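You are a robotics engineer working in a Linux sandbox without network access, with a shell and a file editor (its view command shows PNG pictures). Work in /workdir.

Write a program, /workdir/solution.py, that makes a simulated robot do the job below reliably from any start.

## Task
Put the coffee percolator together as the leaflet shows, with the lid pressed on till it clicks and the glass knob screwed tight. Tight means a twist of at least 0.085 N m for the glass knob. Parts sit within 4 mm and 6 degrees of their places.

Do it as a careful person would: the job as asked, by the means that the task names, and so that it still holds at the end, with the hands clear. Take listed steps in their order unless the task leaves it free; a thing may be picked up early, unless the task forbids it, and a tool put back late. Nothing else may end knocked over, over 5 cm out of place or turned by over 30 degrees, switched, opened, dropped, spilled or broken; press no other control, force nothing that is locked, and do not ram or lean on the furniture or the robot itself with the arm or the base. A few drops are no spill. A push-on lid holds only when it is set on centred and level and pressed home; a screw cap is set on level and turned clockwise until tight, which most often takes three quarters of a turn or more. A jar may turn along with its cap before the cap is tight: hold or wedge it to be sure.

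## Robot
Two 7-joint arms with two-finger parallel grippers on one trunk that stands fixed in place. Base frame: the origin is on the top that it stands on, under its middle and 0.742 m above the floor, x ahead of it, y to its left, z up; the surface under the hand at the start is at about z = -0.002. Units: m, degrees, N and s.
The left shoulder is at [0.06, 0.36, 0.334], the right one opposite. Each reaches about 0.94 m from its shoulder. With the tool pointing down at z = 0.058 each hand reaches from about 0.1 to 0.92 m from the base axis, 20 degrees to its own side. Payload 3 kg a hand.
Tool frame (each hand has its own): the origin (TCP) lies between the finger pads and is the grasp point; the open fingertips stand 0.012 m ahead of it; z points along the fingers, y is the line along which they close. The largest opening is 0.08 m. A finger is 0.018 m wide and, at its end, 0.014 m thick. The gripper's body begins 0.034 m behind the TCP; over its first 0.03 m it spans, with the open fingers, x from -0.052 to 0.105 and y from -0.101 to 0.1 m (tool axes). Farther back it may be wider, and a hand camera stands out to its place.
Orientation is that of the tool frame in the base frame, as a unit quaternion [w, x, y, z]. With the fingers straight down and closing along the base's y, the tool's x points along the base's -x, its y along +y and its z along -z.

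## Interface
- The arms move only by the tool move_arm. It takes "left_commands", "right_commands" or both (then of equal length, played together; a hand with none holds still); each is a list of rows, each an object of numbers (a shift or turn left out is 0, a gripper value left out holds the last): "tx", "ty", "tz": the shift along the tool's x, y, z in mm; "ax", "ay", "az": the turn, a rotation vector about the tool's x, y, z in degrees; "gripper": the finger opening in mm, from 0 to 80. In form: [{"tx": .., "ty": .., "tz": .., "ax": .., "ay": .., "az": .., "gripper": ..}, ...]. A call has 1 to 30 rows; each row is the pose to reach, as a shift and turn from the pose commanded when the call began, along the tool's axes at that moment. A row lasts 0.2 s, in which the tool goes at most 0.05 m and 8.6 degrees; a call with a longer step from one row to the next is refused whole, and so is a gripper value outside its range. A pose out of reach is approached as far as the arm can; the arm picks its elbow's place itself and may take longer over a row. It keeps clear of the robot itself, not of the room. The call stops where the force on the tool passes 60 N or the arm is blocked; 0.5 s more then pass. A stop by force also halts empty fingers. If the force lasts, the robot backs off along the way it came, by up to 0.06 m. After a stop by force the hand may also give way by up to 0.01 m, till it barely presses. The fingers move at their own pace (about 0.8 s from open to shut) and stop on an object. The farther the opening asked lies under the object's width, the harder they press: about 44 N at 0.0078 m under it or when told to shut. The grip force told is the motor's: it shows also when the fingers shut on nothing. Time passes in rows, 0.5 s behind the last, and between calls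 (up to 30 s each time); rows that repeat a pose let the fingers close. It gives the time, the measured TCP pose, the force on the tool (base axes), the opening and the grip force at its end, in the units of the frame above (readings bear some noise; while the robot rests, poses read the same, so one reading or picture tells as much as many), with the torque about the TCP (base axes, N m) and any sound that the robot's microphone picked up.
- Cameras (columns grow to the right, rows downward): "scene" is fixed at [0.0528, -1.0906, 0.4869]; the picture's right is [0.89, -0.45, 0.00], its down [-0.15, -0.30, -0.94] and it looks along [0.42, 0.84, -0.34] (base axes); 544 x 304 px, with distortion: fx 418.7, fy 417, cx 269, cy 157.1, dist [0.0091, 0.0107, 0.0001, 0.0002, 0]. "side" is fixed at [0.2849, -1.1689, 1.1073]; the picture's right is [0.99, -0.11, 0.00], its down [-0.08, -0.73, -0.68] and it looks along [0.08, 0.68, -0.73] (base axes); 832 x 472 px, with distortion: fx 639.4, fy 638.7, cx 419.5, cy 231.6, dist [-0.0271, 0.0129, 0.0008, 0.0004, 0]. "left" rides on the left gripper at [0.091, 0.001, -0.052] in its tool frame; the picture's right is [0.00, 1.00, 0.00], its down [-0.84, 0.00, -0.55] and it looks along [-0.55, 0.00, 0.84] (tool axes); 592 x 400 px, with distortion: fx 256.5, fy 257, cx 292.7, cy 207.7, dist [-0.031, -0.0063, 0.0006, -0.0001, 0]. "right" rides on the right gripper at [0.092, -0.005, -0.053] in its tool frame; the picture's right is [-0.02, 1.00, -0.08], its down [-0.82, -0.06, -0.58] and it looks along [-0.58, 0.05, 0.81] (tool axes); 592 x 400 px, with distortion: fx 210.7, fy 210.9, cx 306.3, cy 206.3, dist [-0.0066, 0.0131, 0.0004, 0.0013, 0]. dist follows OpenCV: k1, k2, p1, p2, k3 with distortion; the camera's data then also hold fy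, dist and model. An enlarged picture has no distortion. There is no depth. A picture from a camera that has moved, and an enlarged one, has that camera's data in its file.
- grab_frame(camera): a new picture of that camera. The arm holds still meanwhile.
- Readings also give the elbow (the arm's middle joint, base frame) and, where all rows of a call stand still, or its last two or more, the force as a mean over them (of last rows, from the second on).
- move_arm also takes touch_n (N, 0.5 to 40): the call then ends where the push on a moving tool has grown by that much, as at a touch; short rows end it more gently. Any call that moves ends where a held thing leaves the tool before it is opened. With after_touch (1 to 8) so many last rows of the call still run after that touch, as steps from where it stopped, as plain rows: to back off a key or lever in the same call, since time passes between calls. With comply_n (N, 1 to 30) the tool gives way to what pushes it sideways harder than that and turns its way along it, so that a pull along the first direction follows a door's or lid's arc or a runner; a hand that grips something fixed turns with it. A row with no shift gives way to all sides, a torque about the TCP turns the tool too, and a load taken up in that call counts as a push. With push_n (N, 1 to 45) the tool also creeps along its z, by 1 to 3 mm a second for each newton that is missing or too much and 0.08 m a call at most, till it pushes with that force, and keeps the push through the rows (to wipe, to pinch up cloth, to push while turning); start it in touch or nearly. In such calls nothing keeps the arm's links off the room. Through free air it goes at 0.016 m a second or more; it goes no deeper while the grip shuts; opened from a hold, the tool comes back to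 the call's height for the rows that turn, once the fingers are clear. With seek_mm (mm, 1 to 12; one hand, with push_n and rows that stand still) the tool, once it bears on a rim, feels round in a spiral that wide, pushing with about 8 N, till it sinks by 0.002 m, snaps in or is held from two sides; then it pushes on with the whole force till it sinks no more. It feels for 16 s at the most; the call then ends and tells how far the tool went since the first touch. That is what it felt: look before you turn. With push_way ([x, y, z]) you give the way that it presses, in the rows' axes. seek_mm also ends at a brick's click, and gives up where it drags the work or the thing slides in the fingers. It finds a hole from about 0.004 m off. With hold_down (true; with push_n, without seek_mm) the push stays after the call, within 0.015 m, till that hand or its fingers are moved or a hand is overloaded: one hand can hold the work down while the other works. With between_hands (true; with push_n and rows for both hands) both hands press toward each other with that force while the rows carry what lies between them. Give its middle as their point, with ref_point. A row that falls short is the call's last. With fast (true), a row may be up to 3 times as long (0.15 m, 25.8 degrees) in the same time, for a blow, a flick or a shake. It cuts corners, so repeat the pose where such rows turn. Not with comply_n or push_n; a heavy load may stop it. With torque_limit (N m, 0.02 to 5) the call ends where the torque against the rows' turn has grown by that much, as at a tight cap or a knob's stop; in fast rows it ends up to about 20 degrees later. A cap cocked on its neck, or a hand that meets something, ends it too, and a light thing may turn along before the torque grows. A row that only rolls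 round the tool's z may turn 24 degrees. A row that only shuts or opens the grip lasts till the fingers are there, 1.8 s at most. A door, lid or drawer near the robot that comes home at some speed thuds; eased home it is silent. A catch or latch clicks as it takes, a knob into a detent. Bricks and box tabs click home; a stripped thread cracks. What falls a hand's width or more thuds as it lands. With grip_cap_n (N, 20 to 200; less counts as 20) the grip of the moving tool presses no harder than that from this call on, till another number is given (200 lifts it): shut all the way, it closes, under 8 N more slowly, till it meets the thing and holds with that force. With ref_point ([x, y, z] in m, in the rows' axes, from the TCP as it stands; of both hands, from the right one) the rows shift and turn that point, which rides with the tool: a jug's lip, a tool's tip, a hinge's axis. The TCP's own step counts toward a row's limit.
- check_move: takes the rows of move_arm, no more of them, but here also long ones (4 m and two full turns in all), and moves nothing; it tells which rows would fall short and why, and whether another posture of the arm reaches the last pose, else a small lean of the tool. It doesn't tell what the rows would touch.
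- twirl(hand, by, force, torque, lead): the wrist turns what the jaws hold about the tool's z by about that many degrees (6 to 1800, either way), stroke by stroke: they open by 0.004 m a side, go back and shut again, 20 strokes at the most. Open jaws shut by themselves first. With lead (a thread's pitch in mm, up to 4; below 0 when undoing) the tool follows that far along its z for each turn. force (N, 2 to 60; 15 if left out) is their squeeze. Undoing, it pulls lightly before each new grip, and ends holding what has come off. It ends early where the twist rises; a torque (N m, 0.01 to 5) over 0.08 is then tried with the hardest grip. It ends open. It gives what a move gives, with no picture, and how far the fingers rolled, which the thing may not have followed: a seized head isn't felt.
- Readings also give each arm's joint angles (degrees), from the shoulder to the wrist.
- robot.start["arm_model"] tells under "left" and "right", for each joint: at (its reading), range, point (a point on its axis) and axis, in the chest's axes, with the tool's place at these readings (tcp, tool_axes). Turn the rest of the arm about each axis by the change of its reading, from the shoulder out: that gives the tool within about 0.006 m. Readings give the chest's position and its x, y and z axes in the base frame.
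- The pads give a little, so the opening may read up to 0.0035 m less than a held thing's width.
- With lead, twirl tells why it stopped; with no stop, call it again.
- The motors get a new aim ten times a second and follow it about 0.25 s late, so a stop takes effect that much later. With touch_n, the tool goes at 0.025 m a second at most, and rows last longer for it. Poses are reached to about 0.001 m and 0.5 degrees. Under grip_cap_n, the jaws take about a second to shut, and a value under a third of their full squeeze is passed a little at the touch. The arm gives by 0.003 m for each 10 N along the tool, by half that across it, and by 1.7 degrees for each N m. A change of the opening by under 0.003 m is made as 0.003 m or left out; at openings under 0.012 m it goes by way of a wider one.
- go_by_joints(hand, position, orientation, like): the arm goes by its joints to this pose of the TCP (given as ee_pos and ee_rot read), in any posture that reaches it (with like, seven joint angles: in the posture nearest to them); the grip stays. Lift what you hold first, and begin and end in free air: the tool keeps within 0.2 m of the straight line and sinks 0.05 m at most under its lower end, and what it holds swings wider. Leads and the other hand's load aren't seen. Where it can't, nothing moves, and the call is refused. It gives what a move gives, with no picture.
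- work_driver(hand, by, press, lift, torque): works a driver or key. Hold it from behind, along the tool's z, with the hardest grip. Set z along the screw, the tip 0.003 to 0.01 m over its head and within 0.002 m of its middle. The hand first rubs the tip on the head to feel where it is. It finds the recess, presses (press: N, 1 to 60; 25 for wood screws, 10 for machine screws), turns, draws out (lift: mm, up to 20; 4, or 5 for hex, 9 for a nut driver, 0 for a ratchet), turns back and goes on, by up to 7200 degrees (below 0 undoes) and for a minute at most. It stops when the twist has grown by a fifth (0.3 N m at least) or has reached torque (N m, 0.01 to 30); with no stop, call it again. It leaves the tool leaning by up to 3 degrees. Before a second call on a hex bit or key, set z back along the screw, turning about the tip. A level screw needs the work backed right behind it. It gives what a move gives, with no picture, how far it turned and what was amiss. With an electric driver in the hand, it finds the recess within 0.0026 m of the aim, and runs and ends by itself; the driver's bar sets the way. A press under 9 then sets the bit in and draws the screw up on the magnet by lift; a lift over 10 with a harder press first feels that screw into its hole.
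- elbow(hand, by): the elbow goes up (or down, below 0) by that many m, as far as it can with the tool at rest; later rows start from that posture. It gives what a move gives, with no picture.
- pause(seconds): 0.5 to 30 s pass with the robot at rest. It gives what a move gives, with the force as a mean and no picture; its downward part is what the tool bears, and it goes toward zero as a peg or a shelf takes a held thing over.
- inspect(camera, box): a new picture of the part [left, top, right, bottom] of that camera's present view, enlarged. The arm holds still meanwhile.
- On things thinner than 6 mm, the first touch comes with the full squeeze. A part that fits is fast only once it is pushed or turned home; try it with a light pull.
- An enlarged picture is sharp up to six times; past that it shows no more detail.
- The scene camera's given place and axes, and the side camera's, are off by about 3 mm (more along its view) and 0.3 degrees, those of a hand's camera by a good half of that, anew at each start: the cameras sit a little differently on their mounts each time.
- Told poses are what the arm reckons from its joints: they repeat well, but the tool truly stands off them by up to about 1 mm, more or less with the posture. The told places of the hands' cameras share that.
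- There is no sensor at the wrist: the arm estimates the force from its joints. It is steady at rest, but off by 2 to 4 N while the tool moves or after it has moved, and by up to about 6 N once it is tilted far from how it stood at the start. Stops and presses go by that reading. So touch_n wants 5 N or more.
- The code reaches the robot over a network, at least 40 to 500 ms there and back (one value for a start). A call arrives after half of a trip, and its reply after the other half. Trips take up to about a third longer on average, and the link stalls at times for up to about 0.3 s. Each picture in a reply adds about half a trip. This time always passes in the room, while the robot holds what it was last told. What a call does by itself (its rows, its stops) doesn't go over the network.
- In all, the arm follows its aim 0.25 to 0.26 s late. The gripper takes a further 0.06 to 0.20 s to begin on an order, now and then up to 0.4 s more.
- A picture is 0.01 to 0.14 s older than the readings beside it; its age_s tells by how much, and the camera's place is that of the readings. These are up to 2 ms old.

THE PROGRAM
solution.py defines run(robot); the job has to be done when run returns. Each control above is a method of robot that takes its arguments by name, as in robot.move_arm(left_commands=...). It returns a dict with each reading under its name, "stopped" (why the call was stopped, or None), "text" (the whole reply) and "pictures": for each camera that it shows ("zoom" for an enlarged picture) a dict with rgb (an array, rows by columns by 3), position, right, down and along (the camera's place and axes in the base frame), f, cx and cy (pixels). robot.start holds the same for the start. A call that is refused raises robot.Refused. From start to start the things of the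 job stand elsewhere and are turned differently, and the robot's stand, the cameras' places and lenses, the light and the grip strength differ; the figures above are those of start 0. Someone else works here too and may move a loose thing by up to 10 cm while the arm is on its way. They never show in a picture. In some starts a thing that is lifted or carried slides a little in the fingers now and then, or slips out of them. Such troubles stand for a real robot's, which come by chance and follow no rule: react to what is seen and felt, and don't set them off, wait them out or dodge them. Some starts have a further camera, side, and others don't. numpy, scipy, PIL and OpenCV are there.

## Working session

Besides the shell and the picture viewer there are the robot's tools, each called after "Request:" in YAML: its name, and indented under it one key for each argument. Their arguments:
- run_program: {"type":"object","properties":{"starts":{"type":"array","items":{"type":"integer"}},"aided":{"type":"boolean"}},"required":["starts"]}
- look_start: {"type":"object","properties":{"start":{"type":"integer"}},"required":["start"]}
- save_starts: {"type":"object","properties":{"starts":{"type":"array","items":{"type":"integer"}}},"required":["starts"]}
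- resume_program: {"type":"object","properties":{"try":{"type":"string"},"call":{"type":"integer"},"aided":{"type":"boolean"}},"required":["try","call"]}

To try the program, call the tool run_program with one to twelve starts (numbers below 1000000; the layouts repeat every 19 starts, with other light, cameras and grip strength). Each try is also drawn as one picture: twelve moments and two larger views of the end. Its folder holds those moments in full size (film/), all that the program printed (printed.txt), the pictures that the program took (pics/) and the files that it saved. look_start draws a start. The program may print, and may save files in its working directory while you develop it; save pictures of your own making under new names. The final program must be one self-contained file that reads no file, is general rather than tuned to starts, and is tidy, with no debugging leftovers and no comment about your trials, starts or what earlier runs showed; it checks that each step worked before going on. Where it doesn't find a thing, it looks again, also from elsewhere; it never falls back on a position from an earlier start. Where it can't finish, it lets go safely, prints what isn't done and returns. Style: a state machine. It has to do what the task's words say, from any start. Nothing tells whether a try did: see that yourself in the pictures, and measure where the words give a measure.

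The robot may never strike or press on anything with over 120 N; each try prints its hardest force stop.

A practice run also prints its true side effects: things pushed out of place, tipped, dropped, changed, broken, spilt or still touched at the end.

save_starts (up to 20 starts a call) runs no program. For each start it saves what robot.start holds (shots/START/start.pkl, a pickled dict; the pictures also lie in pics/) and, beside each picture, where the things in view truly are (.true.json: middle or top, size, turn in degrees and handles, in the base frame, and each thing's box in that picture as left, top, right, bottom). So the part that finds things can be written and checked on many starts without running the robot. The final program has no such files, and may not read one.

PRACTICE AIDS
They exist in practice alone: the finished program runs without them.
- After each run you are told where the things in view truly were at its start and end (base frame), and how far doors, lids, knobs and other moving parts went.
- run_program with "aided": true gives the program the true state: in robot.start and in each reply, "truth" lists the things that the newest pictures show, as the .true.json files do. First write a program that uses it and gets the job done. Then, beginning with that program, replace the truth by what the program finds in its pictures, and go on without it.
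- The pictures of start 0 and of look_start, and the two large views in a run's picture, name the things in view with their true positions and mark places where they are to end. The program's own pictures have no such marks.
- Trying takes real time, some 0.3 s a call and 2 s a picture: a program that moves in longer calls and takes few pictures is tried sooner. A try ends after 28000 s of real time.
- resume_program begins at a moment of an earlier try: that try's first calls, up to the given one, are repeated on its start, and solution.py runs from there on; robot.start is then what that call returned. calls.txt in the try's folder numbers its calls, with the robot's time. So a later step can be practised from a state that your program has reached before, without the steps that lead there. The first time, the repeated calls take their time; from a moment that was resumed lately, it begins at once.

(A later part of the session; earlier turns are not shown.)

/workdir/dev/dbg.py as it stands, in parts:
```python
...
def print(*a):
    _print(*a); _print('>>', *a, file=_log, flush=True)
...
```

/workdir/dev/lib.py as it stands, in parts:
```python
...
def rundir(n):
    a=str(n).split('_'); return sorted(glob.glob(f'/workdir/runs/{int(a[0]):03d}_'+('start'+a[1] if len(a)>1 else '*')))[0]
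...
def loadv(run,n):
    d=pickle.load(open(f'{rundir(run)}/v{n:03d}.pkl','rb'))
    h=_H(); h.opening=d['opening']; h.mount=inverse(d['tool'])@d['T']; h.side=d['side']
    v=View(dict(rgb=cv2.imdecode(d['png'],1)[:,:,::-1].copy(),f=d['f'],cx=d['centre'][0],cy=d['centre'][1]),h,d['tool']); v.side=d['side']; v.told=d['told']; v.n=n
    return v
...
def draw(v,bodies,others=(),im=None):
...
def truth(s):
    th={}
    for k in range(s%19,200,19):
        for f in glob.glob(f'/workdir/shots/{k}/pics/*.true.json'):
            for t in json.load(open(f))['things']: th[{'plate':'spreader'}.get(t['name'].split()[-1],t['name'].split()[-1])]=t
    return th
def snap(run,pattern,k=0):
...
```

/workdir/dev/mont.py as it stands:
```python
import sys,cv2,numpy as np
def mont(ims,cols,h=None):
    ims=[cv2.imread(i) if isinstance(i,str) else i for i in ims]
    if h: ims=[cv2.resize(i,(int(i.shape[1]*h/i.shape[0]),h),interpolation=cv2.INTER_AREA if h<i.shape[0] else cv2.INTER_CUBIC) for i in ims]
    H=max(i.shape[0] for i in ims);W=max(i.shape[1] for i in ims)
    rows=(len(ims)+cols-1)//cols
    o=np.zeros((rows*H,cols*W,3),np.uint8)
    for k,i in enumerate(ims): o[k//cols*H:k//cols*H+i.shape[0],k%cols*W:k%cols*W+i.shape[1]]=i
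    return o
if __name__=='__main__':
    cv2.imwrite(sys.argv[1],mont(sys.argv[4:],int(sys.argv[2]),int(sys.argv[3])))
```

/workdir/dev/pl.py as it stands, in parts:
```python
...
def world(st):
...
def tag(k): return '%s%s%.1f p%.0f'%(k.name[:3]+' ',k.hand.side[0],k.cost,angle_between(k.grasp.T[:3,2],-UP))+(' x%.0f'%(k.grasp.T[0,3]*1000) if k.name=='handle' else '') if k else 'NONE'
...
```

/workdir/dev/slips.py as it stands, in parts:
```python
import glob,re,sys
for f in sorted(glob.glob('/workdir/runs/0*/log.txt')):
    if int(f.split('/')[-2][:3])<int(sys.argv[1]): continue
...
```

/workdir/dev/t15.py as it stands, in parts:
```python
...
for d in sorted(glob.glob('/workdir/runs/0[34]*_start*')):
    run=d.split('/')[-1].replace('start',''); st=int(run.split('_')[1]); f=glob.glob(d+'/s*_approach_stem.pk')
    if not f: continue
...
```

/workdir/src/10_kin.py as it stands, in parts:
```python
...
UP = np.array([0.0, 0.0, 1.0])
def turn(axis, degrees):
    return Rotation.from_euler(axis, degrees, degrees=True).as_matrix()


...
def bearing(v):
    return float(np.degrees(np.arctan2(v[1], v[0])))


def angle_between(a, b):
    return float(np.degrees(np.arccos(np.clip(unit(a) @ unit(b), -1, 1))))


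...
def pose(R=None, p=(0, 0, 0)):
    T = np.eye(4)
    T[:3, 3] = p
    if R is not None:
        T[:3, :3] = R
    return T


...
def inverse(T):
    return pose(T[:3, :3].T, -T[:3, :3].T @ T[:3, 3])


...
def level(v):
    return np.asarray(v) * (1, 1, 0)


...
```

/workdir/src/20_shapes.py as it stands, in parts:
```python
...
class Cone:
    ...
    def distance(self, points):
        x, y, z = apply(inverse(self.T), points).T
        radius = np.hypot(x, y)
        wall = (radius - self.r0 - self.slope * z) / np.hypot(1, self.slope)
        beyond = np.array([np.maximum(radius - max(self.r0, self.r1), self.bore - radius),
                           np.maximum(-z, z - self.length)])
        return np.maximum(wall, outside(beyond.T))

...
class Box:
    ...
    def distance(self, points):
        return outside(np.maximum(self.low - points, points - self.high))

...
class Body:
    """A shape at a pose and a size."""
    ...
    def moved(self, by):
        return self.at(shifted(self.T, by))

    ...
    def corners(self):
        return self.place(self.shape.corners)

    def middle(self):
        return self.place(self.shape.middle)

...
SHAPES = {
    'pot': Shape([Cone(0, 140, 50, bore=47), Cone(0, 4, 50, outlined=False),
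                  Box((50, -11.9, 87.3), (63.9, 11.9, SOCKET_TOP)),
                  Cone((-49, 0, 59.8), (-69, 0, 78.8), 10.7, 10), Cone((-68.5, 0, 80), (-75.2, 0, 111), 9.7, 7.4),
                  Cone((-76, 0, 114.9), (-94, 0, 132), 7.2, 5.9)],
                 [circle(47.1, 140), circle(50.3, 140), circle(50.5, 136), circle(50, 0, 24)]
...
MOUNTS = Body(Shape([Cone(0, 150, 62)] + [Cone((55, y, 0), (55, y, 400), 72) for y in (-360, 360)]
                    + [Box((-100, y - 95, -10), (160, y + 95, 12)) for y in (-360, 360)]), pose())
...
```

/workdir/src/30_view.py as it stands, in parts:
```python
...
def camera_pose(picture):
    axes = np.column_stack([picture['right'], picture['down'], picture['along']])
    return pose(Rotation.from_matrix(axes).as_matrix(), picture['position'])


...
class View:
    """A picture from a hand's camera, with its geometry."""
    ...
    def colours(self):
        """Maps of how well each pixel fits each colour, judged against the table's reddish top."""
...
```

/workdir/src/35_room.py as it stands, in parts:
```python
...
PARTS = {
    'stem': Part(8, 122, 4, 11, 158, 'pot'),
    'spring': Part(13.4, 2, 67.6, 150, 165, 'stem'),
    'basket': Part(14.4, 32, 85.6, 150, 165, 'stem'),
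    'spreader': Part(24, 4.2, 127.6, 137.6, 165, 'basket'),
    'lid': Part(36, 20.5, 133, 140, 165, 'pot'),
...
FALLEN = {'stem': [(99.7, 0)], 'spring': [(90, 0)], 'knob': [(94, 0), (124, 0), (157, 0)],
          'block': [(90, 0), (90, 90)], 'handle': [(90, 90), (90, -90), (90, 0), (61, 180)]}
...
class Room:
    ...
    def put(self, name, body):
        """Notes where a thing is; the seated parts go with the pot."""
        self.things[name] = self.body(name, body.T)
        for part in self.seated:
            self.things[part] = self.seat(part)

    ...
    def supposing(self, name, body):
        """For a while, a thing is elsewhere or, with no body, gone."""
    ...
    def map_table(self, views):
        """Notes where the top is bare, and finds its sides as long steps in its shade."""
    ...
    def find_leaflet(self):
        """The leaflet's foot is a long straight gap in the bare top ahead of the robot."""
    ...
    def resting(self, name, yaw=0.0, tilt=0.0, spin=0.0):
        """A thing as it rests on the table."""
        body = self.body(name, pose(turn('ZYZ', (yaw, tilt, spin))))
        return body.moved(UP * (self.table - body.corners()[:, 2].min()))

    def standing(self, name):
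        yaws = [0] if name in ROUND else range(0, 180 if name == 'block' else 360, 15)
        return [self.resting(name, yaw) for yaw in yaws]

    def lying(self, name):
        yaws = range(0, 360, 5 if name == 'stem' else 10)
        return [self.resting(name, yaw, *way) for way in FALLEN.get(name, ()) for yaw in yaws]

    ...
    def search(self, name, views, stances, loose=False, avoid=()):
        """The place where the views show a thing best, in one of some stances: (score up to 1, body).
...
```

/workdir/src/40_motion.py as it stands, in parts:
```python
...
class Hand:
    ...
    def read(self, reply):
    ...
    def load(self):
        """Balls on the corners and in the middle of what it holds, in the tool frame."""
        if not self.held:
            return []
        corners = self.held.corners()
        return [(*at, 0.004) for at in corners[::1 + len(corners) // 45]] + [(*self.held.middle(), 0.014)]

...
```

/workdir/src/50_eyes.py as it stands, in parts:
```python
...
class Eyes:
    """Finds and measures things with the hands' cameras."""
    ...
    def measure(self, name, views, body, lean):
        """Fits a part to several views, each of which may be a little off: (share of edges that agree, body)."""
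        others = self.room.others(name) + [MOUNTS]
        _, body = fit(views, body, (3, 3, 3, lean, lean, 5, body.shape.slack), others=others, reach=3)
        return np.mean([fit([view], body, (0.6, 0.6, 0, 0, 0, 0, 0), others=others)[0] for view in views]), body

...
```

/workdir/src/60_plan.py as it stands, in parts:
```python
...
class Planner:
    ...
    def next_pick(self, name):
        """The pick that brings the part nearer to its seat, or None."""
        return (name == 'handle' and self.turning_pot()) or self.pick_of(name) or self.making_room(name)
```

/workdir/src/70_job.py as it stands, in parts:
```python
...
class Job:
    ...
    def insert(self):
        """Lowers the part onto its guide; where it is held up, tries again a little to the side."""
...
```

```bash
cd /workdir/dev && cat > mem.py <<'E'
from lib import *
import resource
run=sys.argv[1]
rss=lambda: resource.getrusage(resource.RUSAGE_SELF).ru_maxrss//1024
print('base',rss())
m=re.search(r'search pot v(\d+)\.\.(\d+)',open(rundir(run)+'/log.txt').read())
vs=[loadv(run,n) for n in range(int(m[1]),int(m[2])+1)]
vs=[v for v in vs if v.f<900][:17]
print(len(vs),[round(v.f) for v in vs])
t0=time.process_time()
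room=snap(run,'approach_stem'); room.things={'pot':room.pot}
room.map_table(vs); room.find_leaflet(); print('map',rss(),{k:c.dtype for k,c in vs[0].colours.items()})
for n in ('pot','lid','basket','spreader','stem','knob','block','handle','spring'):
    sc,b=room.search(n,vs,room.standing(n)); 
    if b and n!='pot': room.put(n,b)
    print(n,'%.3f'%sc,b and (b.middle()*1000).round(1),rss(),'%.0f'%(time.process_time()-t0))
E
python3 mem.py 49_103; cd /workdir; python3 - <<'E'
import sys,glob,cv2
sys.path.insert(0,'dev')
from mont import mont
fs=sorted(glob.glob('runs/050_start218/pics/*.png'))
fs=[f for f in fs if 249<=int(f.split('/')[-1].split('_')[0])<=312]
print([f[-12:] for f in fs])
cv2.imwrite('pics/a.png',mont([cv2.imread(f) for f in fs],4,260))
E
```

```text
base 80
17 [613, 613, 620, 620, 611, 616, 616, 612, 404, 618, 609, 610, 610, 614, 608, 610, 611]
map 261 {'any': dtype('float32'), 'brass': dtype('float32'), 'wood': dtype('float32'), 'black': dtype('float32'), 'pale': dtype('float32'), 'table': dtype('float32')}
pot 0.734 [ 245.5 -124.8   58.7] 333 8
lid 0.793 [ 352.4 -341.8   -4.9] 368 9
basket 0.562 [266.1 101.4  12.9] 368 11
spreader 0.775 [466.6  -6.   -7. ] 381 13
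stem 0.663 [511.8  81.8  -6.8] 381 14
knob 0.578 [ 212.2 -445.7    5.8] 381 17
block 0.054 [ 320.9 -523.     8.1] 381 19
handle 0.633 [ 357.6 -212.    40.2] 381 30
spring 0.545 [ 219.4 -283.4    0.4] 414 31
['249_zoom.png', '252_zoom.png', '264_zoom.png', '268_zoom.png', '271_zoom.png', '274_zoom.png', '277_zoom.png', '281_zoom.png', '284_zoom.png', '292_zoom.png', '299_zoom.png', '303_zoom.png', '306_zoom.png', '309_zoom.png', '312_zoom.png']
```

View /workdir/pics/a.png

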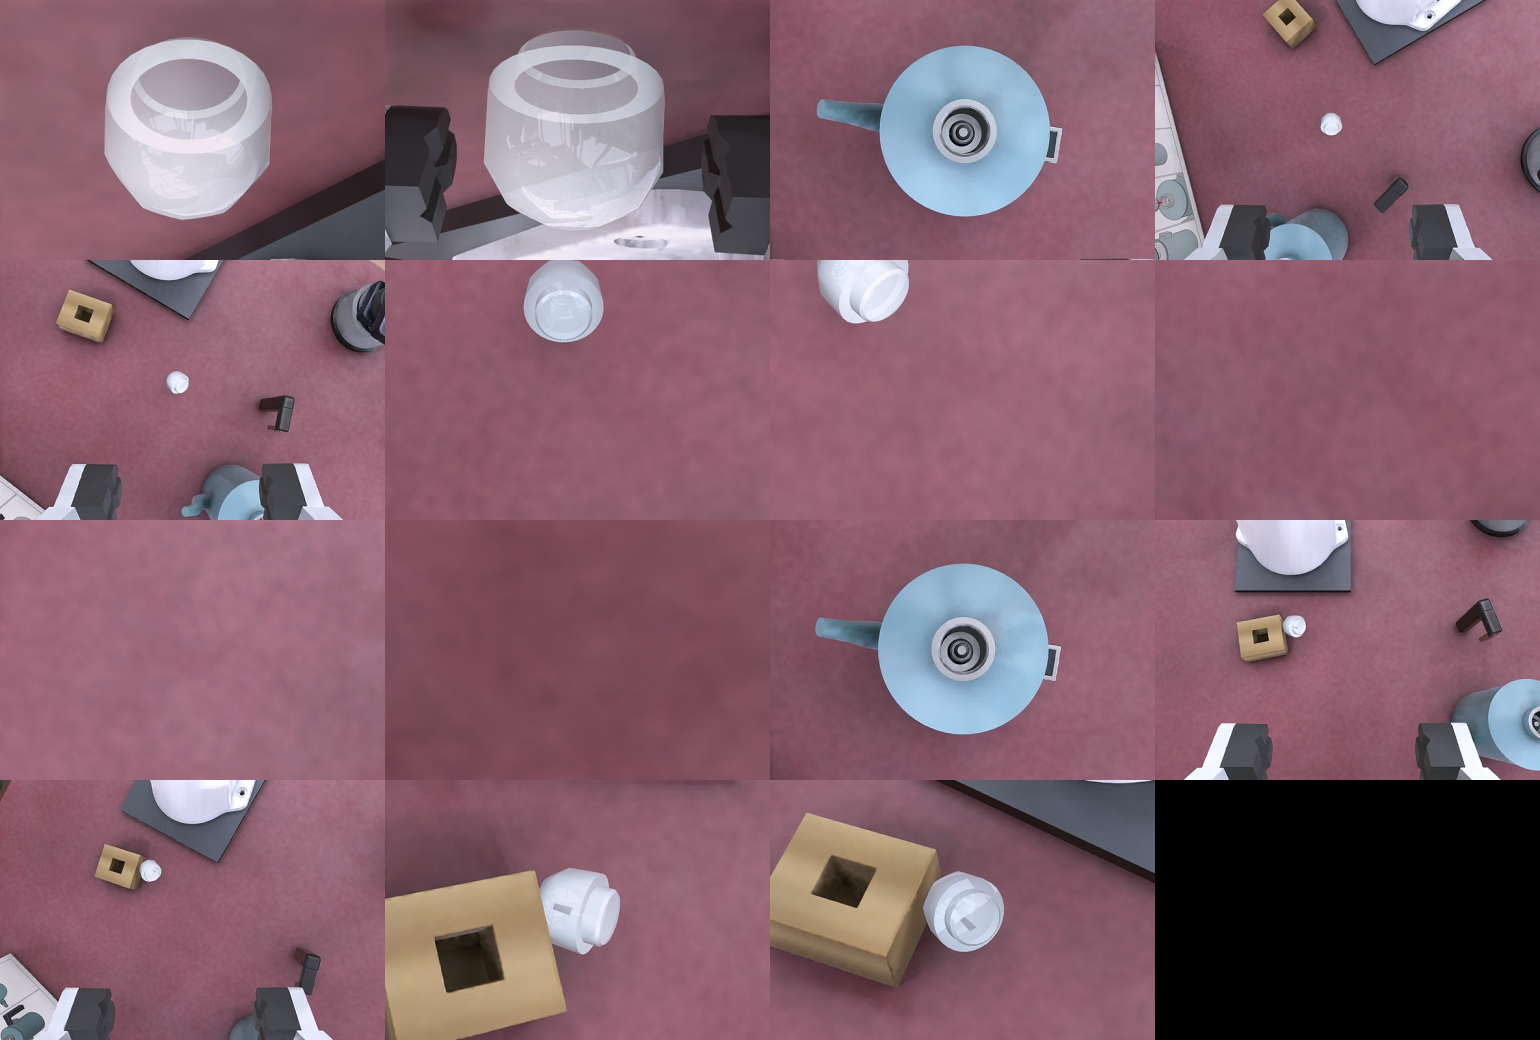

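```bash
cd /workdir && cat src/40_motion.py; sed -n 120,255p src/20_shapes.py
```

```text
# ---------------------------------------------------------------- motion

class Trouble(Exception):
    """A step did not work out; the state machine decides what to do about it."""


class Refusal(Trouble):
    """The robot would not carry out a call."""


@contextmanager
def tolerated():
    """A trouble within this block is only reported."""
    try:
        yield
    except Trouble as trouble:
        print(trouble)


def gaps(centres, radii, balls):
    """Smallest gap between each posture's balls (n, b, 3) and a set of fixed balls."""
    if not len(balls):
        return np.full(len(centres), 1.0)
    square = (centres ** 2).sum(-1)[..., None] + (balls[:, :3] ** 2).sum(-1) - 2 * centres @ balls[:, :3].T
    return ((np.sqrt(np.maximum(square, 0)) - balls[:, 3]).min(2) - radii).min(1)


class Hand:
    """One arm with its gripper and camera."""

    REST = np.array([-35.0, -35, 0, 110, 0, 105, -35])
    GUARD = np.array([27, 14, 38, 14]) * MM       # kept from the other arm, trunk, pedestals and upper arm
    GIVE = 0.43 * MM                   # how far the arm and the pads give for each newton of push

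    def __init__(self, robot, side, room):
        self.robot, self.side, self.room = robot, side, room
        self.other = None
        start, model = robot.start, robot.start['arm_model'][side]
        self.chain = Chain(side, model['range'])
        self.held = None               # the body in the fingers, in the tool frame
        self.grip = 0.0                # the opening at which they took it
        self.shunned = []              # postures that it failed to reach or to move on from
        self.heard = ''
        self.read(start)
        self.aim = self.T              # the pose last commanded
        self.lens = start['pictures'][side]
        axes = np.array(start['chest axes']).T @ np.array(model['tool_axes']).T
        tool = pose(Rotation.from_matrix(axes).as_matrix(), self.T[:3, 3])
        self.told_mount = inverse(tool) @ camera_pose(self.lens)
        self.mount, self.calibrated = self.told_mount, False

    def read(self, reply):
        if self.side + '_ee_pos' not in reply:
            return
        w, x, y, z = reply[self.side + '_ee_rot']
        self.T = pose(Rotation.from_quat([x, y, z, w]).as_matrix(), reply[self.side + '_ee_pos'])
        self.joints = np.array(reply[self.side + '_joint angles'], float)
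        self.balls = self.balls_at(self.joints)
        self.opening = reply[self.side + '_opening']
        self.squeezing = reply[self.side + '_gripper_force'] > 4
        self.force = np.array(reply[self.side + '_ft_force'], float)
        self.torque = np.array(reply[self.side + '_wrist_torque'], float)

    def call(self, control, **arguments):
        try:
            reply = getattr(self.robot, control)(**arguments)
        except self.robot.Refused as refusal:
            raise Refusal('%s was refused for the %s arm: %s' % (control, self.side, refusal))
        self.read(reply)
        self.other.read(reply)
        self.heard += ' '.join(text for text in reply['text'].splitlines() if text.startswith('heard'))
        if self.held and (self.opening < self.grip - 3 * MM or 'left the tool' in (reply['stopped'] or '')):
            self.held, self.aim = None, self.T
            raise Trouble('it slipped out of the fingers')
        return reply

    def settle(self, seconds=0.6):
        self.call('pause', seconds=seconds)

    def play(self, rows, **options):
        """Plays rows of move_arm; tells why they were stopped, if they were."""
        return self.call('move_arm', **{self.side + '_commands': rows}, **options)['stopped']

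    def load(self):
        """Balls on the corners and in the middle of what it holds, in the tool frame."""
        if not self.held:
            return []
        corners = self.held.corners()
        return [(*at, 0.004) for at in corners[::1 + len(corners) // 45]] + [(*self.held.middle(), 0.014)]

    # -- clearance and paths

    def balls_at(self, joints):
        return np.column_stack([self.chain.balls(self.chain.frames(joints))[0], LINK_BALLS[:, 4]])

    @cached_property
    def resting_balls(self):
        return self.balls_at(self.REST)

    def clearance(self, joints, opening=None, touching=(), alone=False, guarded=True):
        """Two rows of smallest gaps, for each posture: to anything, and (counted threefold) to the robot's guard.

        The fingers and their load may touch the things named, and then the table too.
        Alone means that the other arm will have gone to rest.
        """
        frames = self.chain.frames(joints)
        half = (self.opening if opening is None else opening) / 2
        fingers = np.array([(0, way * (half + y), z, r) for way in (-1, 1)
                            for y, z, r in ((0.007, 0.003, 0.01), (0.016, -0.02, 0.013))])
        riding = np.vstack([fingers, *self.load()])
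        links, tool = self.chain.balls(frames), frames[:, 7]
        centres = np.concatenate([links, riding[:, :3] @ tool[:, :3, :3].transpose(0, 2, 1) + tool[:, None, :3, 3]], 1)
        radii = np.concatenate([LINK_BALLS[:, 4], riding[:, 3]])
        wrist = centres[:, WRIST_BALLS]
        folded = np.linalg.norm(wrist[:, :, None] - links[:, None, UPPER_BALLS], axis=-1) - radii[UPPER_BALLS]
        moving, carried = slice(UPPER_BALLS.stop, len(LINK_BALLS)), slice(len(LINK_BALLS), None)
        other = self.other.resting_balls if alone else self.other.balls
        pedestals = np.vstack([self.chain.pedestal, self.other.chain.pedestal])
        to_robot = np.array([gaps(centres, radii, other), gaps(centres, radii, TRUNK_BALLS),
                             gaps(wrist, radii[WRIST_BALLS], pedestals),
                             (folded.min(2) - radii[WRIST_BALLS]).min(1)]).T
        to_room = np.minimum((self.room.distance(centres[:, moving]) - radii[moving]).min(1),
                             (self.room.distance(centres[:, carried], touching) - radii[carried]).min(1))
        return np.array([np.minimum(to_room, to_robot.min(1)), 3 * (to_robot - guarded * self.GUARD).min(1)])

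    def awkwardness(self, joints):
        """Low for postures with the elbow up and every joint well inside its range."""
        room = np.minimum(joints - self.chain.low, self.chain.high - joints)
        stretch = np.maximum(0, 60 - joints[:, 3]) / 25
        failed = sum(4.0 * (np.linalg.norm(joints - bad, axis=1) < 30) for bad in self.shunned)
        return ((np.maximum(0, 20 - room) / 12) ** 2).sum(1) + stretch ** 2 + failed \
            + (joints[:, 2] / 80) ** 2 + (joints[:, 4] / 120) ** 2 + (joints[:, 0] / 150) ** 2

    def best_posture(self, poses, gap=0.02, alone=True, **shape):
        """(cost, joints) of the best posture at the first pose from which the tool can go on to the others.

        The cost is infinite where there is none.
        """
        track, cost = [], 0.0
        for T in poses:
            joints = self.chain.postures(T)
            joints = joints[self.chain.margin(joints) > 3]
            if not len(joints):
                return np.inf, None
            if track:
                change = np.linalg.norm(track[-1][:, None] - joints, axis=-1)
                joints, change = joints[change.argmin(1)], change.min(1)
                cost = cost + np.where(change < 70, (change / 50) ** 2, np.inf)
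            cost = cost + self.awkwardness(joints) / len(poses)
            track.append(joints)
        order = np.argsort(cost)[:np.isfinite(cost).sum()]
        for batch in (order[:2], order[2:24:2]):
            if len(batch):
                clear = self.clearance(np.vstack([joints[batch] for joints in track]), alone=alone, **shape)
                clear = clear.reshape(-1, len(batch)).min(0)
                total = np.where(clear >= gap, cost[batch] + 60 * np.maximum(0, gap + 0.025 - clear), np.inf)
                if np.isfinite(total.min()):
                    chosen = [joints[batch[total.argmin()]] for joints in track]
                    passed = [self.chain.nearest(between(a, b, share), joints)
                              for a, b, joints in zip(poses, poses[1:], chosen) for share in (0.33, 0.67)]
                    if not passed or self.clearance(np.array(passed), alone=alone, **shape)[0].min() > gap - 1 * MM:
                        return total.min(), chosen[0]
        return np.inf, None

    def way_is_clear(self, a, b, gap=0.03):
        """True if the straight way in joint space keeps its distance, or gains it from a tight end."""
        count = int(np.abs(b - a).max() / 2.5) + 3
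        way = np.linspace(a, b, count)
        clear = self.clearance(way)
        run = np.linspace(0, np.abs(b - a).max(), count) * 0.0005
        need = np.minimum(gap, np.minimum(clear[:, :1] + run, clear[:, -1:] + run[::-1]) - 0.004)
        return bool((clear >= need).all())

    def raised(self, joints, height):
        """The posture with the tool at a height, and farther ahead where it would be hemmed in there."""
        T, need = self.chain.tool(joints), np.minimum(self.clearance(joints), 0.025) - 0.004
        ahead = (self.chain.nearest(shifted(T, (x, 0, max(height - T[2, 3], 0.03))), joints) for x in (0, 0.05, 0.12))
        return next((via for via in ahead if (self.clearance(via) >= need).all()), joints)

    def find_way(self, goal):
        """Postures that lead to the goal: straight, over the top, or by two trees that grow together."""
        if self.way_is_clear(self.joints, goal):
            return [goal]
        for height in (0.0, 0.22, 0.26, 0.3, 0.35, 0.42):
            way = [self.joints, self.raised(self.joints, height), self.raised(goal, height), goal]
            if all(self.way_is_clear(a, b) for a, b in zip(way, way[1:])):
                return self.shorten(way)
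        random = np.random.default_rng(0)
        trees = [[(self.joints, None)], [(goal, None)]]
        for attempt in range(500):
            grown, facing = trees[attempt % 2], trees[1 - attempt % 2]
            share = random.dirichlet([1, 1, 0.6])
            via = share @ np.array([self.joints, goal, self.REST]) + random.normal(0, min(8 + attempt / 4, 45), 7)
            via = np.clip(via, self.chain.low + 8, self.chain.high - 8)
            via[3] = max(via[3], 45)
            if self.clearance(via).min() < 0.035:
                continue
            ends = [min(tree, key=lambda node: norm(node[0] - via)) for tree in (grown, facing)]
            if not self.way_is_clear(ends[0][0], via):
                continue
            grown.append((via, ends[0]))
            if self.way_is_clear(via, ends[1][0]):
                halves = [[], []]
                for half, node in zip(halves, ends):
                    while node:
                        half.append(node[0])
                        node = node[1]
                way = halves[0][::-1] + [via] + halves[1]
                return self.shorten(way[::-1] if attempt % 2 else way)
        raise Trouble('no clear way for the %s arm' % self.side)

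    def shorten(self, way):
        kept, at = [], 0
        while at < len(way) - 1:
            at = next((i for i in range(len(way) - 1, at + 1, -1) if self.way_is_clear(way[at], way[i])), at + 1)
            kept.append(way[at])
        return kept

    def legs(self, a, b):
        """Cuts a way in joint space into legs along which the tool goes nearly straight."""
        tool = self.chain.frames(np.linspace(a, b, 15))[:, 7, :3, 3]
        off = np.linalg.norm(tool - np.linspace(tool[0], tool[-1], 15), axis=1).max()
        if off < 0.15 and tool[:, 2].min() > min(tool[0, 2], tool[-1, 2]) - 0.035:
            return [b]
        return self.legs(a, (a + b) / 2) + self.legs((a + b) / 2, b)

    def go(self, joints):
        """One leg of a way: by the joints, or else by the tool's poses along it."""
        postures = np.linspace(self.joints, joints, 2 + int(norm(joints - self.joints) / 20))[1:]
        way = self.chain.frames(postures)[:, 7]
        x, y, z, w = Rotation.from_matrix(way[-1, :3, :3]).as_quat().tolist()
        try:
            stopped = self.call('go_by_joints', hand=self.side, position=way[-1, :3, 3].tolist(),
                                orientation=[w, x, y, z], like=joints.tolist())['stopped']
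        except Refusal:
            for posture, T in zip(postures, way):
                self.move(T)
                if self.is_off(posture):
                    break
            return
        self.aim = self.T if stopped else way[-1]
        if stopped:
            raise Trouble('the %s arm was stopped: %s' % (self.side, stopped))

    def travel(self, goal):
        """Goes to a posture along a clear way, which is planned anew where the arm strays from it."""
        if not self.is_off(goal, 0.3):
            return
        self.shunned.append(goal)
        for _ in range(4):
            way = [self.joints] + self.find_way(goal)
            for joints in (leg for a, b in zip(way, way[1:]) for leg in self.legs(a, b)):
                self.go(joints)
                if self.is_off(joints):
                    break
            if self.is_at(self.chain.tool(goal), 8 * MM):
                self.shunned.pop()
                return
        raise Trouble('the %s arm does not keep to its way' % self.side)

    def is_off(self, joints, degrees=20):
        return np.abs(joints - self.joints).max() > degrees

    def rest(self):
        if self.is_off(self.REST, 10):
            self.travel(self.REST)

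    # -- straight moves

    def rows_to(self, goal, shares):
        step = inverse(self.aim) @ goal
        whole = np.r_[step[:3, 3] / MM, turn_vector(step)]
        return [dict(zip(('tx', 'ty', 'tz', 'ax', 'ay', 'az'), (whole * share).tolist())) for share in shares]

    def may_reach(self, T):
        """False if the robot's guard against touching itself keeps the tool from a pose."""
        reply = self.call('check_move', **{self.side + '_commands': self.rows_to(T, [1])})
        return 'no clear posture' not in reply['text']

    def follow(self, goal, shares, **options):
        """Goes straight to a pose, with a row at each of some shares of the way; tells why it was stopped."""
        way = unit(goal[:3, 3] - self.aim[:3, 3])
        stopped = self.play(self.rows_to(goal, shares), **options)
        self.aim = shifted(goal, way * (way @ (self.T - goal)[:3, 3])) if stopped else goal
        if not self.is_at(self.aim, 1.6 * MM) and (stopped or 'touch_n' not in options):
            self.aim = self.T
        return stopped

    def is_at(self, T, within=3 * MM):
        return offset(self.T, T) < within

    def move(self, goal, speed=0.12, **options):
        """A straight move through free air, which has to arrive."""
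        for _ in range(2):
            step = inverse(self.aim) @ goal
            rows = max(norm(step[:3, 3]) / (0.2 * speed), norm(turn_vector(step)) / 8)
            stopped = self.follow(goal, np.linspace(0, 1, min(int(rows) + 2, 31))[1:], **options)
            if self.is_at(goal):
                return
            if stopped and 'touch_n' not in options:
                break
        self.shunned.append(self.joints)
        raise Trouble('the %s hand did not arrive: %s' % (self.side, stopped or 'out of reach'))

    def feel_to(self, goal):
        """A slow move that fails at a touch."""
        self.move(goal, 0.025, touch_n=9)

    def lower(self, goal, snags):
        """Goes down to a pose or to a touch, slowly where the tool is at one of some heights."""
        for _ in range(4):
            top, bottom = self.aim[2, 3], goal[2, 3]
            slow = [z + MM * np.arange(-3.0, 5.0, 1.5) for z in snags]
            heights = np.sort(np.r_[np.arange(bottom, top, 0.04), np.ravel(slow)])[::-1]
            heights = heights[(heights >= bottom) & (heights < top - 0.5 * MM)]
            if not len(heights) or not self.follow(goal, (top - heights) / (top - bottom), touch_n=6):
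                return
            if top - self.T[2, 3] < 1 * MM:
                return

    def push(self, force, rolls, **options):
        """Presses down for a row at each of some rolls about the tool's z; tells why it was stopped."""
        stopped = self.play([{'az': float(roll)} for roll in rolls], push_n=force,
                            push_way=(-UP @ self.aim[:3, :3]).tolist(), **options)
        sunk = self.T[2, 3] - self.GIVE * force - self.aim[2, 3]
        self.aim = self.T if stopped else shifted(spun(self.aim, rolls[-1]), sunk * UP)
        return stopped

    def roll_room(self, way):
        """How many degrees the tool can roll about its z over the pot, clockwise (1) or back (-1)."""
        angles = np.arange(0, 151, 5)
        joints = self.joints + np.outer(way * self.chain.flip[1, 1] * angles, np.arange(7) == 6)
        clear = self.clearance(joints, touching=('pot', *PARTS)).min(0)
        free = (joints[:, 6] > self.chain.low[6] + 12) & (joints[:, 6] < self.chain.high[6] - 12)
        free = (free | (angles < 20) & free[4]) & (clear > min(clear[0], 0.008) - 0.002)
        return int(angles[max(np.cumprod(free).sum() - 1, 0)])

    def set_fingers(self, opening, **options):
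        self.play([{'gripper': float(np.clip(opening / MM, 0, 80))}], **options)

    def release(self):
        """Opens the fingers a little, and takes back what is left of a push."""
        self.held = None
        if self.squeezing:
            self.set_fingers(self.opening + 0.012)
        if self.T[2, 3] - self.aim[2, 3] > 1.5 * MM:
            self.move(shifted(self.aim, (self.T - self.aim)[2, 3] * UP))
            self.aim = self.T

    # -- camera

    def view_from(self, tool):
        """The geometry of the camera's plain view with the tool at a pose."""
        return View(self.lens, self, tool)

    def look_at(self, points, border=6):
        """An enlarged picture that takes in these points, as far as the camera sees them."""
        plain = self.view_from(self.T)
        pixels = plain.project(points)
        size = np.array([plain.width, plain.height], float)
        low, high = np.clip(pixels.min(0) - border, 0, size), np.clip(pixels.max(0) + border, 0, size)
        span = size * np.clip(((high - low) / size).max(), 1 / 6, 1)
        corner = np.clip((low + high - span) / 2, 0, size - span)
        box = [int(round(v)) for v in (*corner, *(corner + span))]
        picture = self.robot.inspect(camera=self.side, box=box)['pictures']['zoom']
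        return View(picture, self, camera_pose(picture) @ inverse(self.told_mount))

    def picture_of(self, body, border=8):
        view = self.look_at(body.corners(), border)
        if body.shape is SHAPES['spring']:
            view.fill_coil(body.middle())
        return view

    def viewing_pose(self, camera, target, heading):
        """The tool pose that puts the camera at a place, looking at a target."""
        along = unit(np.subtract(target, camera))
        down = unit(np.cross(along, turn('z', heading)[:, 1]))
        return pose(np.column_stack([np.cross(down, along), down, along]), camera) @ inverse(self.mount)

    def look_from(self, cameras, target, headings=range(-180, 180, 30)):
        """Takes the camera to the most comfortable of some places, with the other arm out of the way."""
        self.other.rest()
        found = [self.best_posture([self.viewing_pose(camera, target, heading)], 0.03)
                 for camera in cameras for heading in headings]
        found = [(-cost - np.abs(joints - self.joints).max() / 90, joints) for cost, joints in found if cost < np.inf]
        for joints in best_few(found, 4):
            with tolerated():
                self.travel(joints)
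                return self.settle()
        raise Trouble('the %s camera cannot be brought there' % self.side)

    def calibrate(self):
        """Corrects the camera's place on its bracket by where it sees the open fingers."""
        view = self.look_at(apply(self.T, grid([-0.01, 0.01], [-0.058, 0.058], [-0.008, 0.014])))
        along = view.T[:3, 2]
        guesses = [match(view, view.gripper.moved(depth * MM * along), 7 * MM, 0.4 * MM, normal=along)
                   for depth in range(-10, 11)]
        agreeing, seen = best(fit([view], guess, (3, 3, 5, 0, 0, 0.03, 0), view.gripper, about=view.T)
                              for guess in best_few(guesses, 4))
        if agreeing > 0.72:
            self.mount, self.calibrated = inverse(seen.T) @ view.T, True


    inner edges show through glass, and blur tells how far off an edge may seem (mm).
    """

    def __init__(self, solids, edges=(), colour=None, share=0.6, ridges=(), inner=(), blur=0.5):
        self.solids, self.edges, self.ridges, self.inner = solids, list(edges), ridges, inner
        self.colour, self.share, self.blur = colour, share, blur
        self.corners = np.vstack([solid.corners for solid in solids])
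        self.middle = solids[0].corners.mean(0)
        self.radius = np.ptp(solids[0].corners[:, 1]) / 2
        self.length = np.ptp(self.corners, axis=0).max()
        self.slack = 100 * 0.5 * MM / self.length      # how far its size may seem off in a picture, in percent

    def hides(self, points, eye):
        return np.any([solid.hides(points, eye) for solid in self.solids], axis=0)


class Body:
    """A shape at a pose and a size."""

    def __init__(self, shape, T, size=1.0):
        self.shape, self.T, self.size = shape, T, size

    def at(self, T):
        return Body(self.shape, T, self.size)

    def moved(self, by):
        return self.at(shifted(self.T, by))

    def carried(self, by):
        return self.at(by @ self.T)

    def turned(self, degrees):
        return self.at(pose(turn('z', degrees), self.middle()) @ shifted(self.T, -self.middle()))

    def righted(self):
        return self.at(pose(swing(self.T[:3, 2], UP), self.middle()) @ shifted(self.T, -self.middle()))

    def place(self, points):
        return apply(self.T, np.asarray(points) * self.size)

    def local(self, points):
        return apply(inverse(self.T), points) / self.size

    def corners(self):
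        return self.place(self.shape.corners)

    def middle(self):
        return self.place(self.shape.middle)

    def lies(self):
        return self.T[2, 2] < 0.5

    def hides(self, points, eye):
        return self.shape.hides(self.local(points), self.local(eye))

    def distance(self, points):
        points = self.local(points)
        return self.size * np.min([solid.distance(points) for solid in self.shape.solids], axis=0)

    def edges(self, eye):
        """Points and tangents, in its own frame, of the edges that it does not hide itself."""
        eye = self.local(eye)
        outline = [edge for solid in self.shape.solids for edge in solid.outline(eye)]
        outline += [ridge[~self.shape.hides(ridge[:, :3], 2 * ridge[:, :3] - eye)] for ridge in self.shape.ridges]
        edges = np.vstack(self.shape.edges + outline)
        return np.vstack([edges[~self.shape.hides(edges[:, :3], eye)], *self.shape.inner])


SOCKET_X, SOCKET_TOP = 57.1, 114.5
TANG_X, TANG_END, HANDLE_ARM, HANDLE_TOP = -39.0, 57.0, 87.0, 101.0

SHAPES = {
    'pot': Shape([Cone(0, 140, 50, bore=47), Cone(0, 4, 50, outlined=False),
                  Box((50, -11.9, 87.3), (63.9, 11.9, SOCKET_TOP)),
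                  Cone((-49, 0, 59.8), (-69, 0, 78.8), 10.7, 10), Cone((-68.5, 0, 80), (-75.2, 0, 111), 9.7, 7.4),
                  Cone((-76, 0, 114.9), (-94, 0, 132), 7.2, 5.9)],
                 [circle(47.1, 140), circle(50.3, 140), circle(50.5, 136), circle(50, 0, 24)]
                 + [line((x, -8, SOCKET_TOP), (x, 8, SOCKET_TOP)) for x in (53.4, 60.9)]
                 + [line((54, y, SOCKET_TOP), (60, y, SOCKET_TOP), 3) for y in (-8.7, 8.7)], 'any'),
    'stem': Shape([Cone(0, 3, 28, outlined=False), Cone(3, 12, 28, 4.5), Cone(12, 143, 4),
                   Cone(143, 146, 4, 2.6, outlined=False), Cone(62, 63.6, 7.5, outlined=False)],
                  [circle(28.1, 3.2), circle(7.5, 63.7, 16), circle(2.6, 146, 16)], 'pale', 0.45),
    'spring': Shape([Cone(0.5, 17.5, 6.8), Cone(0, 18, 4, outlined=False)], [], 'brass', 0.35,
                    [circle(6.7, 0.7), circle(6.7, 17.3)]),
    'basket': Shape([Cone(2, 42, 42, bore=39.4), Cone(0, 3, 40, outlined=False), Cone(3, 51, 7.2, bore=4.55)],
                    [circle(42, 42), circle(39.4, 42), circle(42, 2, 30), circle(7.2, 51, 16), circle(4.55, 52, 16)],
                    'pale', 0.45),
    'spreader': Shape([Cone(0, 2.6, 42, bore=7.8, outlined=False), Cone(2.6, 15, 12, bore=7.8, outlined=False)],
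                      [circle(42.1, 2.6), circle(7.8, 15.1), circle(12, 15.1)], 'pale'),
    'lid': Shape([Cone(0, 7, 46.2, bore=42, outlined=False), Cone(7, 9, 52, bore=42, outlined=False),
                  Cone(9, 19, 52, 18, bore=13.5, outlined=False), Cone(19, 32, 18, bore=13.5, outlined=False)],
                 [circle(52.15, 9), circle(18, 33), circle(13.5, 32), circle(18, 19, 20), circle(44.5, 0, 30)],
                 'any'),
    'knob': Shape([Cone(7, 22.2, 18, 16.9), Cone(0, 7, 12.5), Cone(22.2, 29.4, 16.9, 12), Cone(29.4, 33, 12, 4.2),
                   Cone(20, 30.5, 16.5, 9.5, outlined=False)],
                  [circle(12.5, 0, 20)], 'pale', ridges=[circle(16.9, 22.2), circle(12, 29.4), circle(4.2, 33, 8)],
                  inner=[circle(18.05, 7), circle(12.5, 7, 16)]),
    'handle': Shape([Box((-10.6, -9.8, 0), (10.6, 9.8, HANDLE_TOP), 3.5),
                     Box((TANG_X - 3, -8.8, HANDLE_ARM), (-7, 8.8, HANDLE_TOP), 3.5),
                     Box((TANG_X - 3, -8, TANG_END), (TANG_X + 3, 8, HANDLE_ARM))], [], 'black', 0.5),
    'block': Shape([Box((-35, -30, 0), (35, 30, 34))], [], 'wood'),
    'leaflet': Shape([Box((0, -240, 0), (180, 240, 330))]),
}
CLOSED_POT = Shape(SHAPES['pot'].solids + [Cone(140, 142, 52, outlined=False), Cone(142, 152, 52, 18, outlined=False)],
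                   SHAPES['pot'].edges + [circle(52.15, 142, 120)], 'any')
# On their sides, the stem shows as a bright band that is narrower than its tube, and the knob only by its outline.
ON_ITS_SIDE = {
    'stem': Shape([Cone(12, 146, 3.1), *SHAPES['stem'].solids[:2]], [circle(28.1, 3.2)], 'pale', 0.25,
                  [circle(28.1, 0)], blur=1.3),
    'knob': Shape(SHAPES['knob'].solids, [], 'pale', 0.95,
                  [circle(16.9, 22.2, 20), circle(12, 29.4, 14), circle(12.5, 0, 40), circle(18, 7, 50)], blur=0.7),
}
LEAFLET_LEAN = 29.0
MOUNTS = Body(Shape([Cone(0, 150, 62)] + [Cone((55, y, 0), (55, y, 400), 72) for y in (-360, 360)]
                    + [Box((-100, y - 95, -10), (160, y + 95, 12)) for y in (-360, 360)]), pose())


def near_mounts(body, within=0.06):
    return bool(MOUNTS.distance(body.corners()).min() < within)


def gripper_shape(opening):
    """The fingers and the palm, in the tool frame."""
    solids, edges = [Box((-22, -102, -60), (22, 102, -33), outlined=False)], []
    for way in (-1, 1):
        def at(x, y, z):
            return np.array([x, way * (opening / MM / 2 + y), z])
        solids += [Box(at(-9.5, -0.3, -7), at(9.5, 15.5, 12.7), outlined=False),
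                   Box(at(-10.5, 8, -16), at(10.5, 22, -6), outlined=False),
                   Box(at(-11.5, 11, -35), at(11.5, 27, -15), outlined=False)]
        edges += [line(at(8.8, 9.4, -4.5), at(8.8, 9.4, 8), 12), line(at(8.8, 14.3, -3), at(8.8, 14.3, 8)),
                  line(at(8.8, 2, -5.1), at(8.8, 8, -5.1)), line(at(-8.8, 0.5, -5.1), at(-8.8, 6, -5.2)),
                  line(at(7.2, 1.5, 11.2), at(7.2, 12.5, 11.45), 10)]
    return Shape(solids, edges)
```

```bash
cd /workdir/dev && cat pl3.py; cat drops.py; ls ../shots; ls ../runs | grep -E "start(9|28|47|66|85|104)$"
```

```text
from pl import *
for st in map(int,sys.argv[1:]):
    room,P=world(st); out=[]; t0=time.process_time()
    room.seated=list(PARTS)[:6]; room.put('pot',room.pot); p0=room.pot
    for yaw in range(90,301,30):
        room.put('pot',p0.at(pose(turn('z',yaw),p0.T[:3,3])))
        out.append('%d:%s'%(yaw,tag(P.turning_pot())))
    print(st,(p0.T[:2,3]*1000).round(),' '.join(out),'t%.0f'%(time.process_time()-t0),flush=True)
DROPS = set(PARTS) - {"stem"}
0
1
10
11
12
13
14
15
16
17
18
19
2
21
22
23
24
26
27
28
29
3
30
31
32
33
34
35
36
37
38
4
44
5
51
6
63
7
8
9
011_start9
040_start47
043_start47
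044_start47
046_start66
```

```bash
cd /workdir/dev && cat pl.py; cat > k2.py <<'E'
from pl import *
D='/workdir/runs/050_start218/pics/'
def pv(n):
    p=json.load(open(D+'%03d_zoom.json'%n)); p['rgb']=cv2.imread(D+'%03d_zoom.png'%n)[:,:,::-1].copy()
    class H: opening=0.05; mount=pose(p=(0,0,1))
    return View(p,H,camera_pose(p)@inverse(H.mount))
room,P=world(9)
room.table=-0.0085; room.size=0.945
for n in list(PARTS)[:5]: room.things.pop(n,None)
room.seated=list(PARTS)[:5]
room.put('pot',Body(SHAPES['pot'],pose(turn('z',111),(0.369,-0.066,room.table))))
vs=[pv(303),pv(306)]; cl=[pv(309),pv(312)]
for n in ('block','handle'):
    sc,b=room.search(n,vs,room.standing(n)); print(n,sc,b.middle(),bearing(b.T[:3,0])); room.put(n,b)
sc,b=room.search('knob',cl,room.standing('knob')+room.lying('knob')); 
ag,b=Eyes(room,P.hands).measure('knob',cl,b,0)
print(sc,ag,b.middle(),angle_between(b.T[:3,2],UP),bearing(b.T[:3,2])); room.put('knob',b)
pickle.dump({n:(x.T) for n,x in room.things.items()},open('k218.pkl','wb'))
cv2.imwrite('/workdir/pics/a.png',mont([draw(v,[b,room.things['block']]) for v in cl],2,400))
print(tag(P.next_pick('knob')))
with room.supposing('block',None): print(tag(P.next_pick('knob')))
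E
python3 k2.py
```

```text
from lib import *
class Rob:
    Refused=Exception
    def check_move(s,**k): return dict(text='',stopped=None)
    def __init__(s,n): s.start=pickle.load(open(f'/workdir/shots/{n}/start.pkl','rb'))
def world(st):
    T=truth(st); room=Room(); room.unseen_height=0
    p=T['pot']; room.size=s=p['size'][2]/0.14; room.table=p['centre'][2]-p['size'][2]/2
    for n,t in T.items():
        R=turn('z',t['yaw']); c=np.array(t['centre'])
        if n=='leaflet':
            room.things[n]=Body(SHAPES[n],pose(turn('ZY',(t['yaw']+90,29)),(*(c-0.096*R[:,1])[:2],room.table)))
        elif n in SHAPES: room.things[n]=room.resting(n,t['yaw']).moved(level(c+R[:,0]*{'pot':0.0155,'handle':0.0157}.get(n,0)*s))
    r=Rob(st); L,R=Hand(r,'left',room),Hand(r,'right',room); L.other=R; R.other=L
    return room,Planner(room,[L,R])
def tag(k): return '%s%s%.1f p%.0f'%(k.name[:3]+' ',k.hand.side[0],k.cost,angle_between(k.grasp.T[:3,2],-UP))+(' x%.0f'%(k.grasp.T[0,3]*1000) if k.name=='handle' else '') if k else 'NONE'
def plan(P,n):
    k=P.direct(n)
    if k: return tag(k)
    k=P.by_the_table(n)
    if k: return 'TABLE '+tag(k)
    k=P.making_room(n)
    return n+' ROOM '+tag(k)+(' %.3f'%norm(k.shift) if k else '')
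if __name__=='__main__':
  for st in map(int,sys.argv[1:]):
    room,P=world(st); out=[]; t0=time.process_time()
    for n in PARTS:
        if n in room.things: out.append(plan(P,n))
        room.seated.append(n); room.put('pot',room.pot)
    print(st,'|'.join(out),'t%.0f'%(time.process_time()-t0),flush=True)
block 0.47848712542859456 [ 0.2397 -0.3972  0.0076] 101.74724258310549
handle 0.5034454606935319 [ 0.2153 -0.0861  0.0392] -163.74551347945737
0.5653854169416922 0.9161425576519916 [ 0.2197 -0.3501  0.0105] 124.0 -115.3683511526701
NONE
kno l21.9 p130
```

View /workdir/pics/a.png

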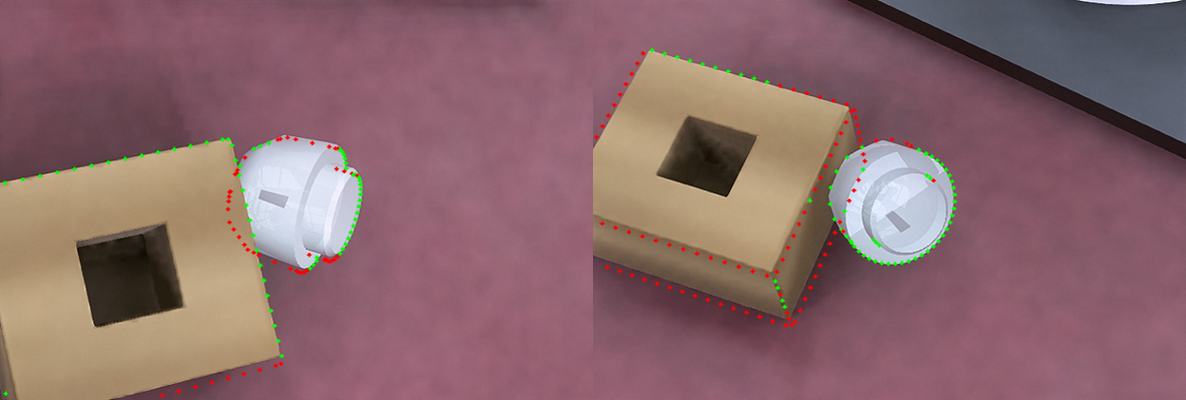

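```bash
cd /workdir/dev && grep -n "def tool_axes" -A4 ../src/10_kin.py; cat > k3.py <<'E'
from pl import *
rng=np.random.default_rng(int(sys.argv[1])); res=Counter()
for i in range(int(sys.argv[2])):
    st=int(rng.integers(19)); room,P=world(st); name=['knob','spring'][i%2]
    room.seated=list(PARTS)[:list(PARTS).index(name)]; room.put('pot',room.pot)
    kinds=[k for k in ('block','pot','handle') if k in room.things]+['mounts']
    kind=kinds[int(rng.integers(len(kinds)))]; ob=MOUNTS if kind=='mounts' else room.things[kind]
    way=FALLEN[name][int(rng.integers(len(FALLEN[name])))]
    b=room.resting(name,rng.uniform(0,360),*way)
    a=rng.uniform(0,360); c=level(ob.middle())
    if kind=='mounts': c=np.array([(0.05,0.36,0),(0.05,-0.36,0),(0,0,0)][int(rng.integers(3))]); a=rng.uniform(-70,70)
    d=turn('z',a)[:,0]
    for r in np.arange(0.25,0,-0.001):
        bb=b.moved(c+r*d-level(b.middle()))
        if ob.distance(bb.corners()).min()<0.0008: break
    if room.distance(bb.corners(),(name,)).min()<-0.002: continue
    room.put(name,bb); t0=time.process_time()
    k=P.next_pick(name); res[name,kind,bool(k)]+=1
    print(st,name,kind,way[0],(bb.middle()*1000).round(),tag(k),'t%.0f'%(time.process_time()-t0),flush=True)
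print(sorted(res.items()))
E
(timeout 560 python3 k3.py 1 40 > /tmp/k3a.txt &  timeout 560 python3 k3.py 2 40 > /tmp/k3b.txt; wait); grep -c . /tmp/k3a.txt /tmp/k3b.txt; grep -h NONE /tmp/k3a.txt /tmp/k3b.txt; tail -qn1 /tmp/k3a.txt /tmp/k3b.txt
```

```text
87:def tool_axes(heading, pitch=0.0):
88-    """Tool orientation; with a positive pitch the fingers point toward the heading."""
89-    return turn('z', heading) @ turn('y', -pitch) @ DOWN
90-
91-
/tmp/k3a.txt:22
/tmp/k3b.txt:18
16 spring mounts 90 [ 170. -422.    2.] NONE t75
9 spring block 90 [ 234. -357.   -2.] NONE t21
13 knob handle 94 [ 125. -276.   15.] NONE t64
5 spring block 90 [ 432. -521.   -3.] NONE t19
1 knob mounts 157 [ 58. -55.   8.] NONE t60
4 spring mounts 90 [ 170. -318.   -2.] NONE t50
8 knob mounts 157 [ 66. -47.   8.] NONE t69
17 knob mounts 157 [ 74. -29.  12.] NONE t51
11 spring handle 90 [ 346. -197.    0.] NONE t57
11 knob block 157 [ 246. -513.   12.] NONE t26
12 spring mounts 90 [153. 465.   3.] spr l8.9 p45 t5
18 spring pot 90 [ 336. -102.    6.] pot l0.4 p0 t39
```

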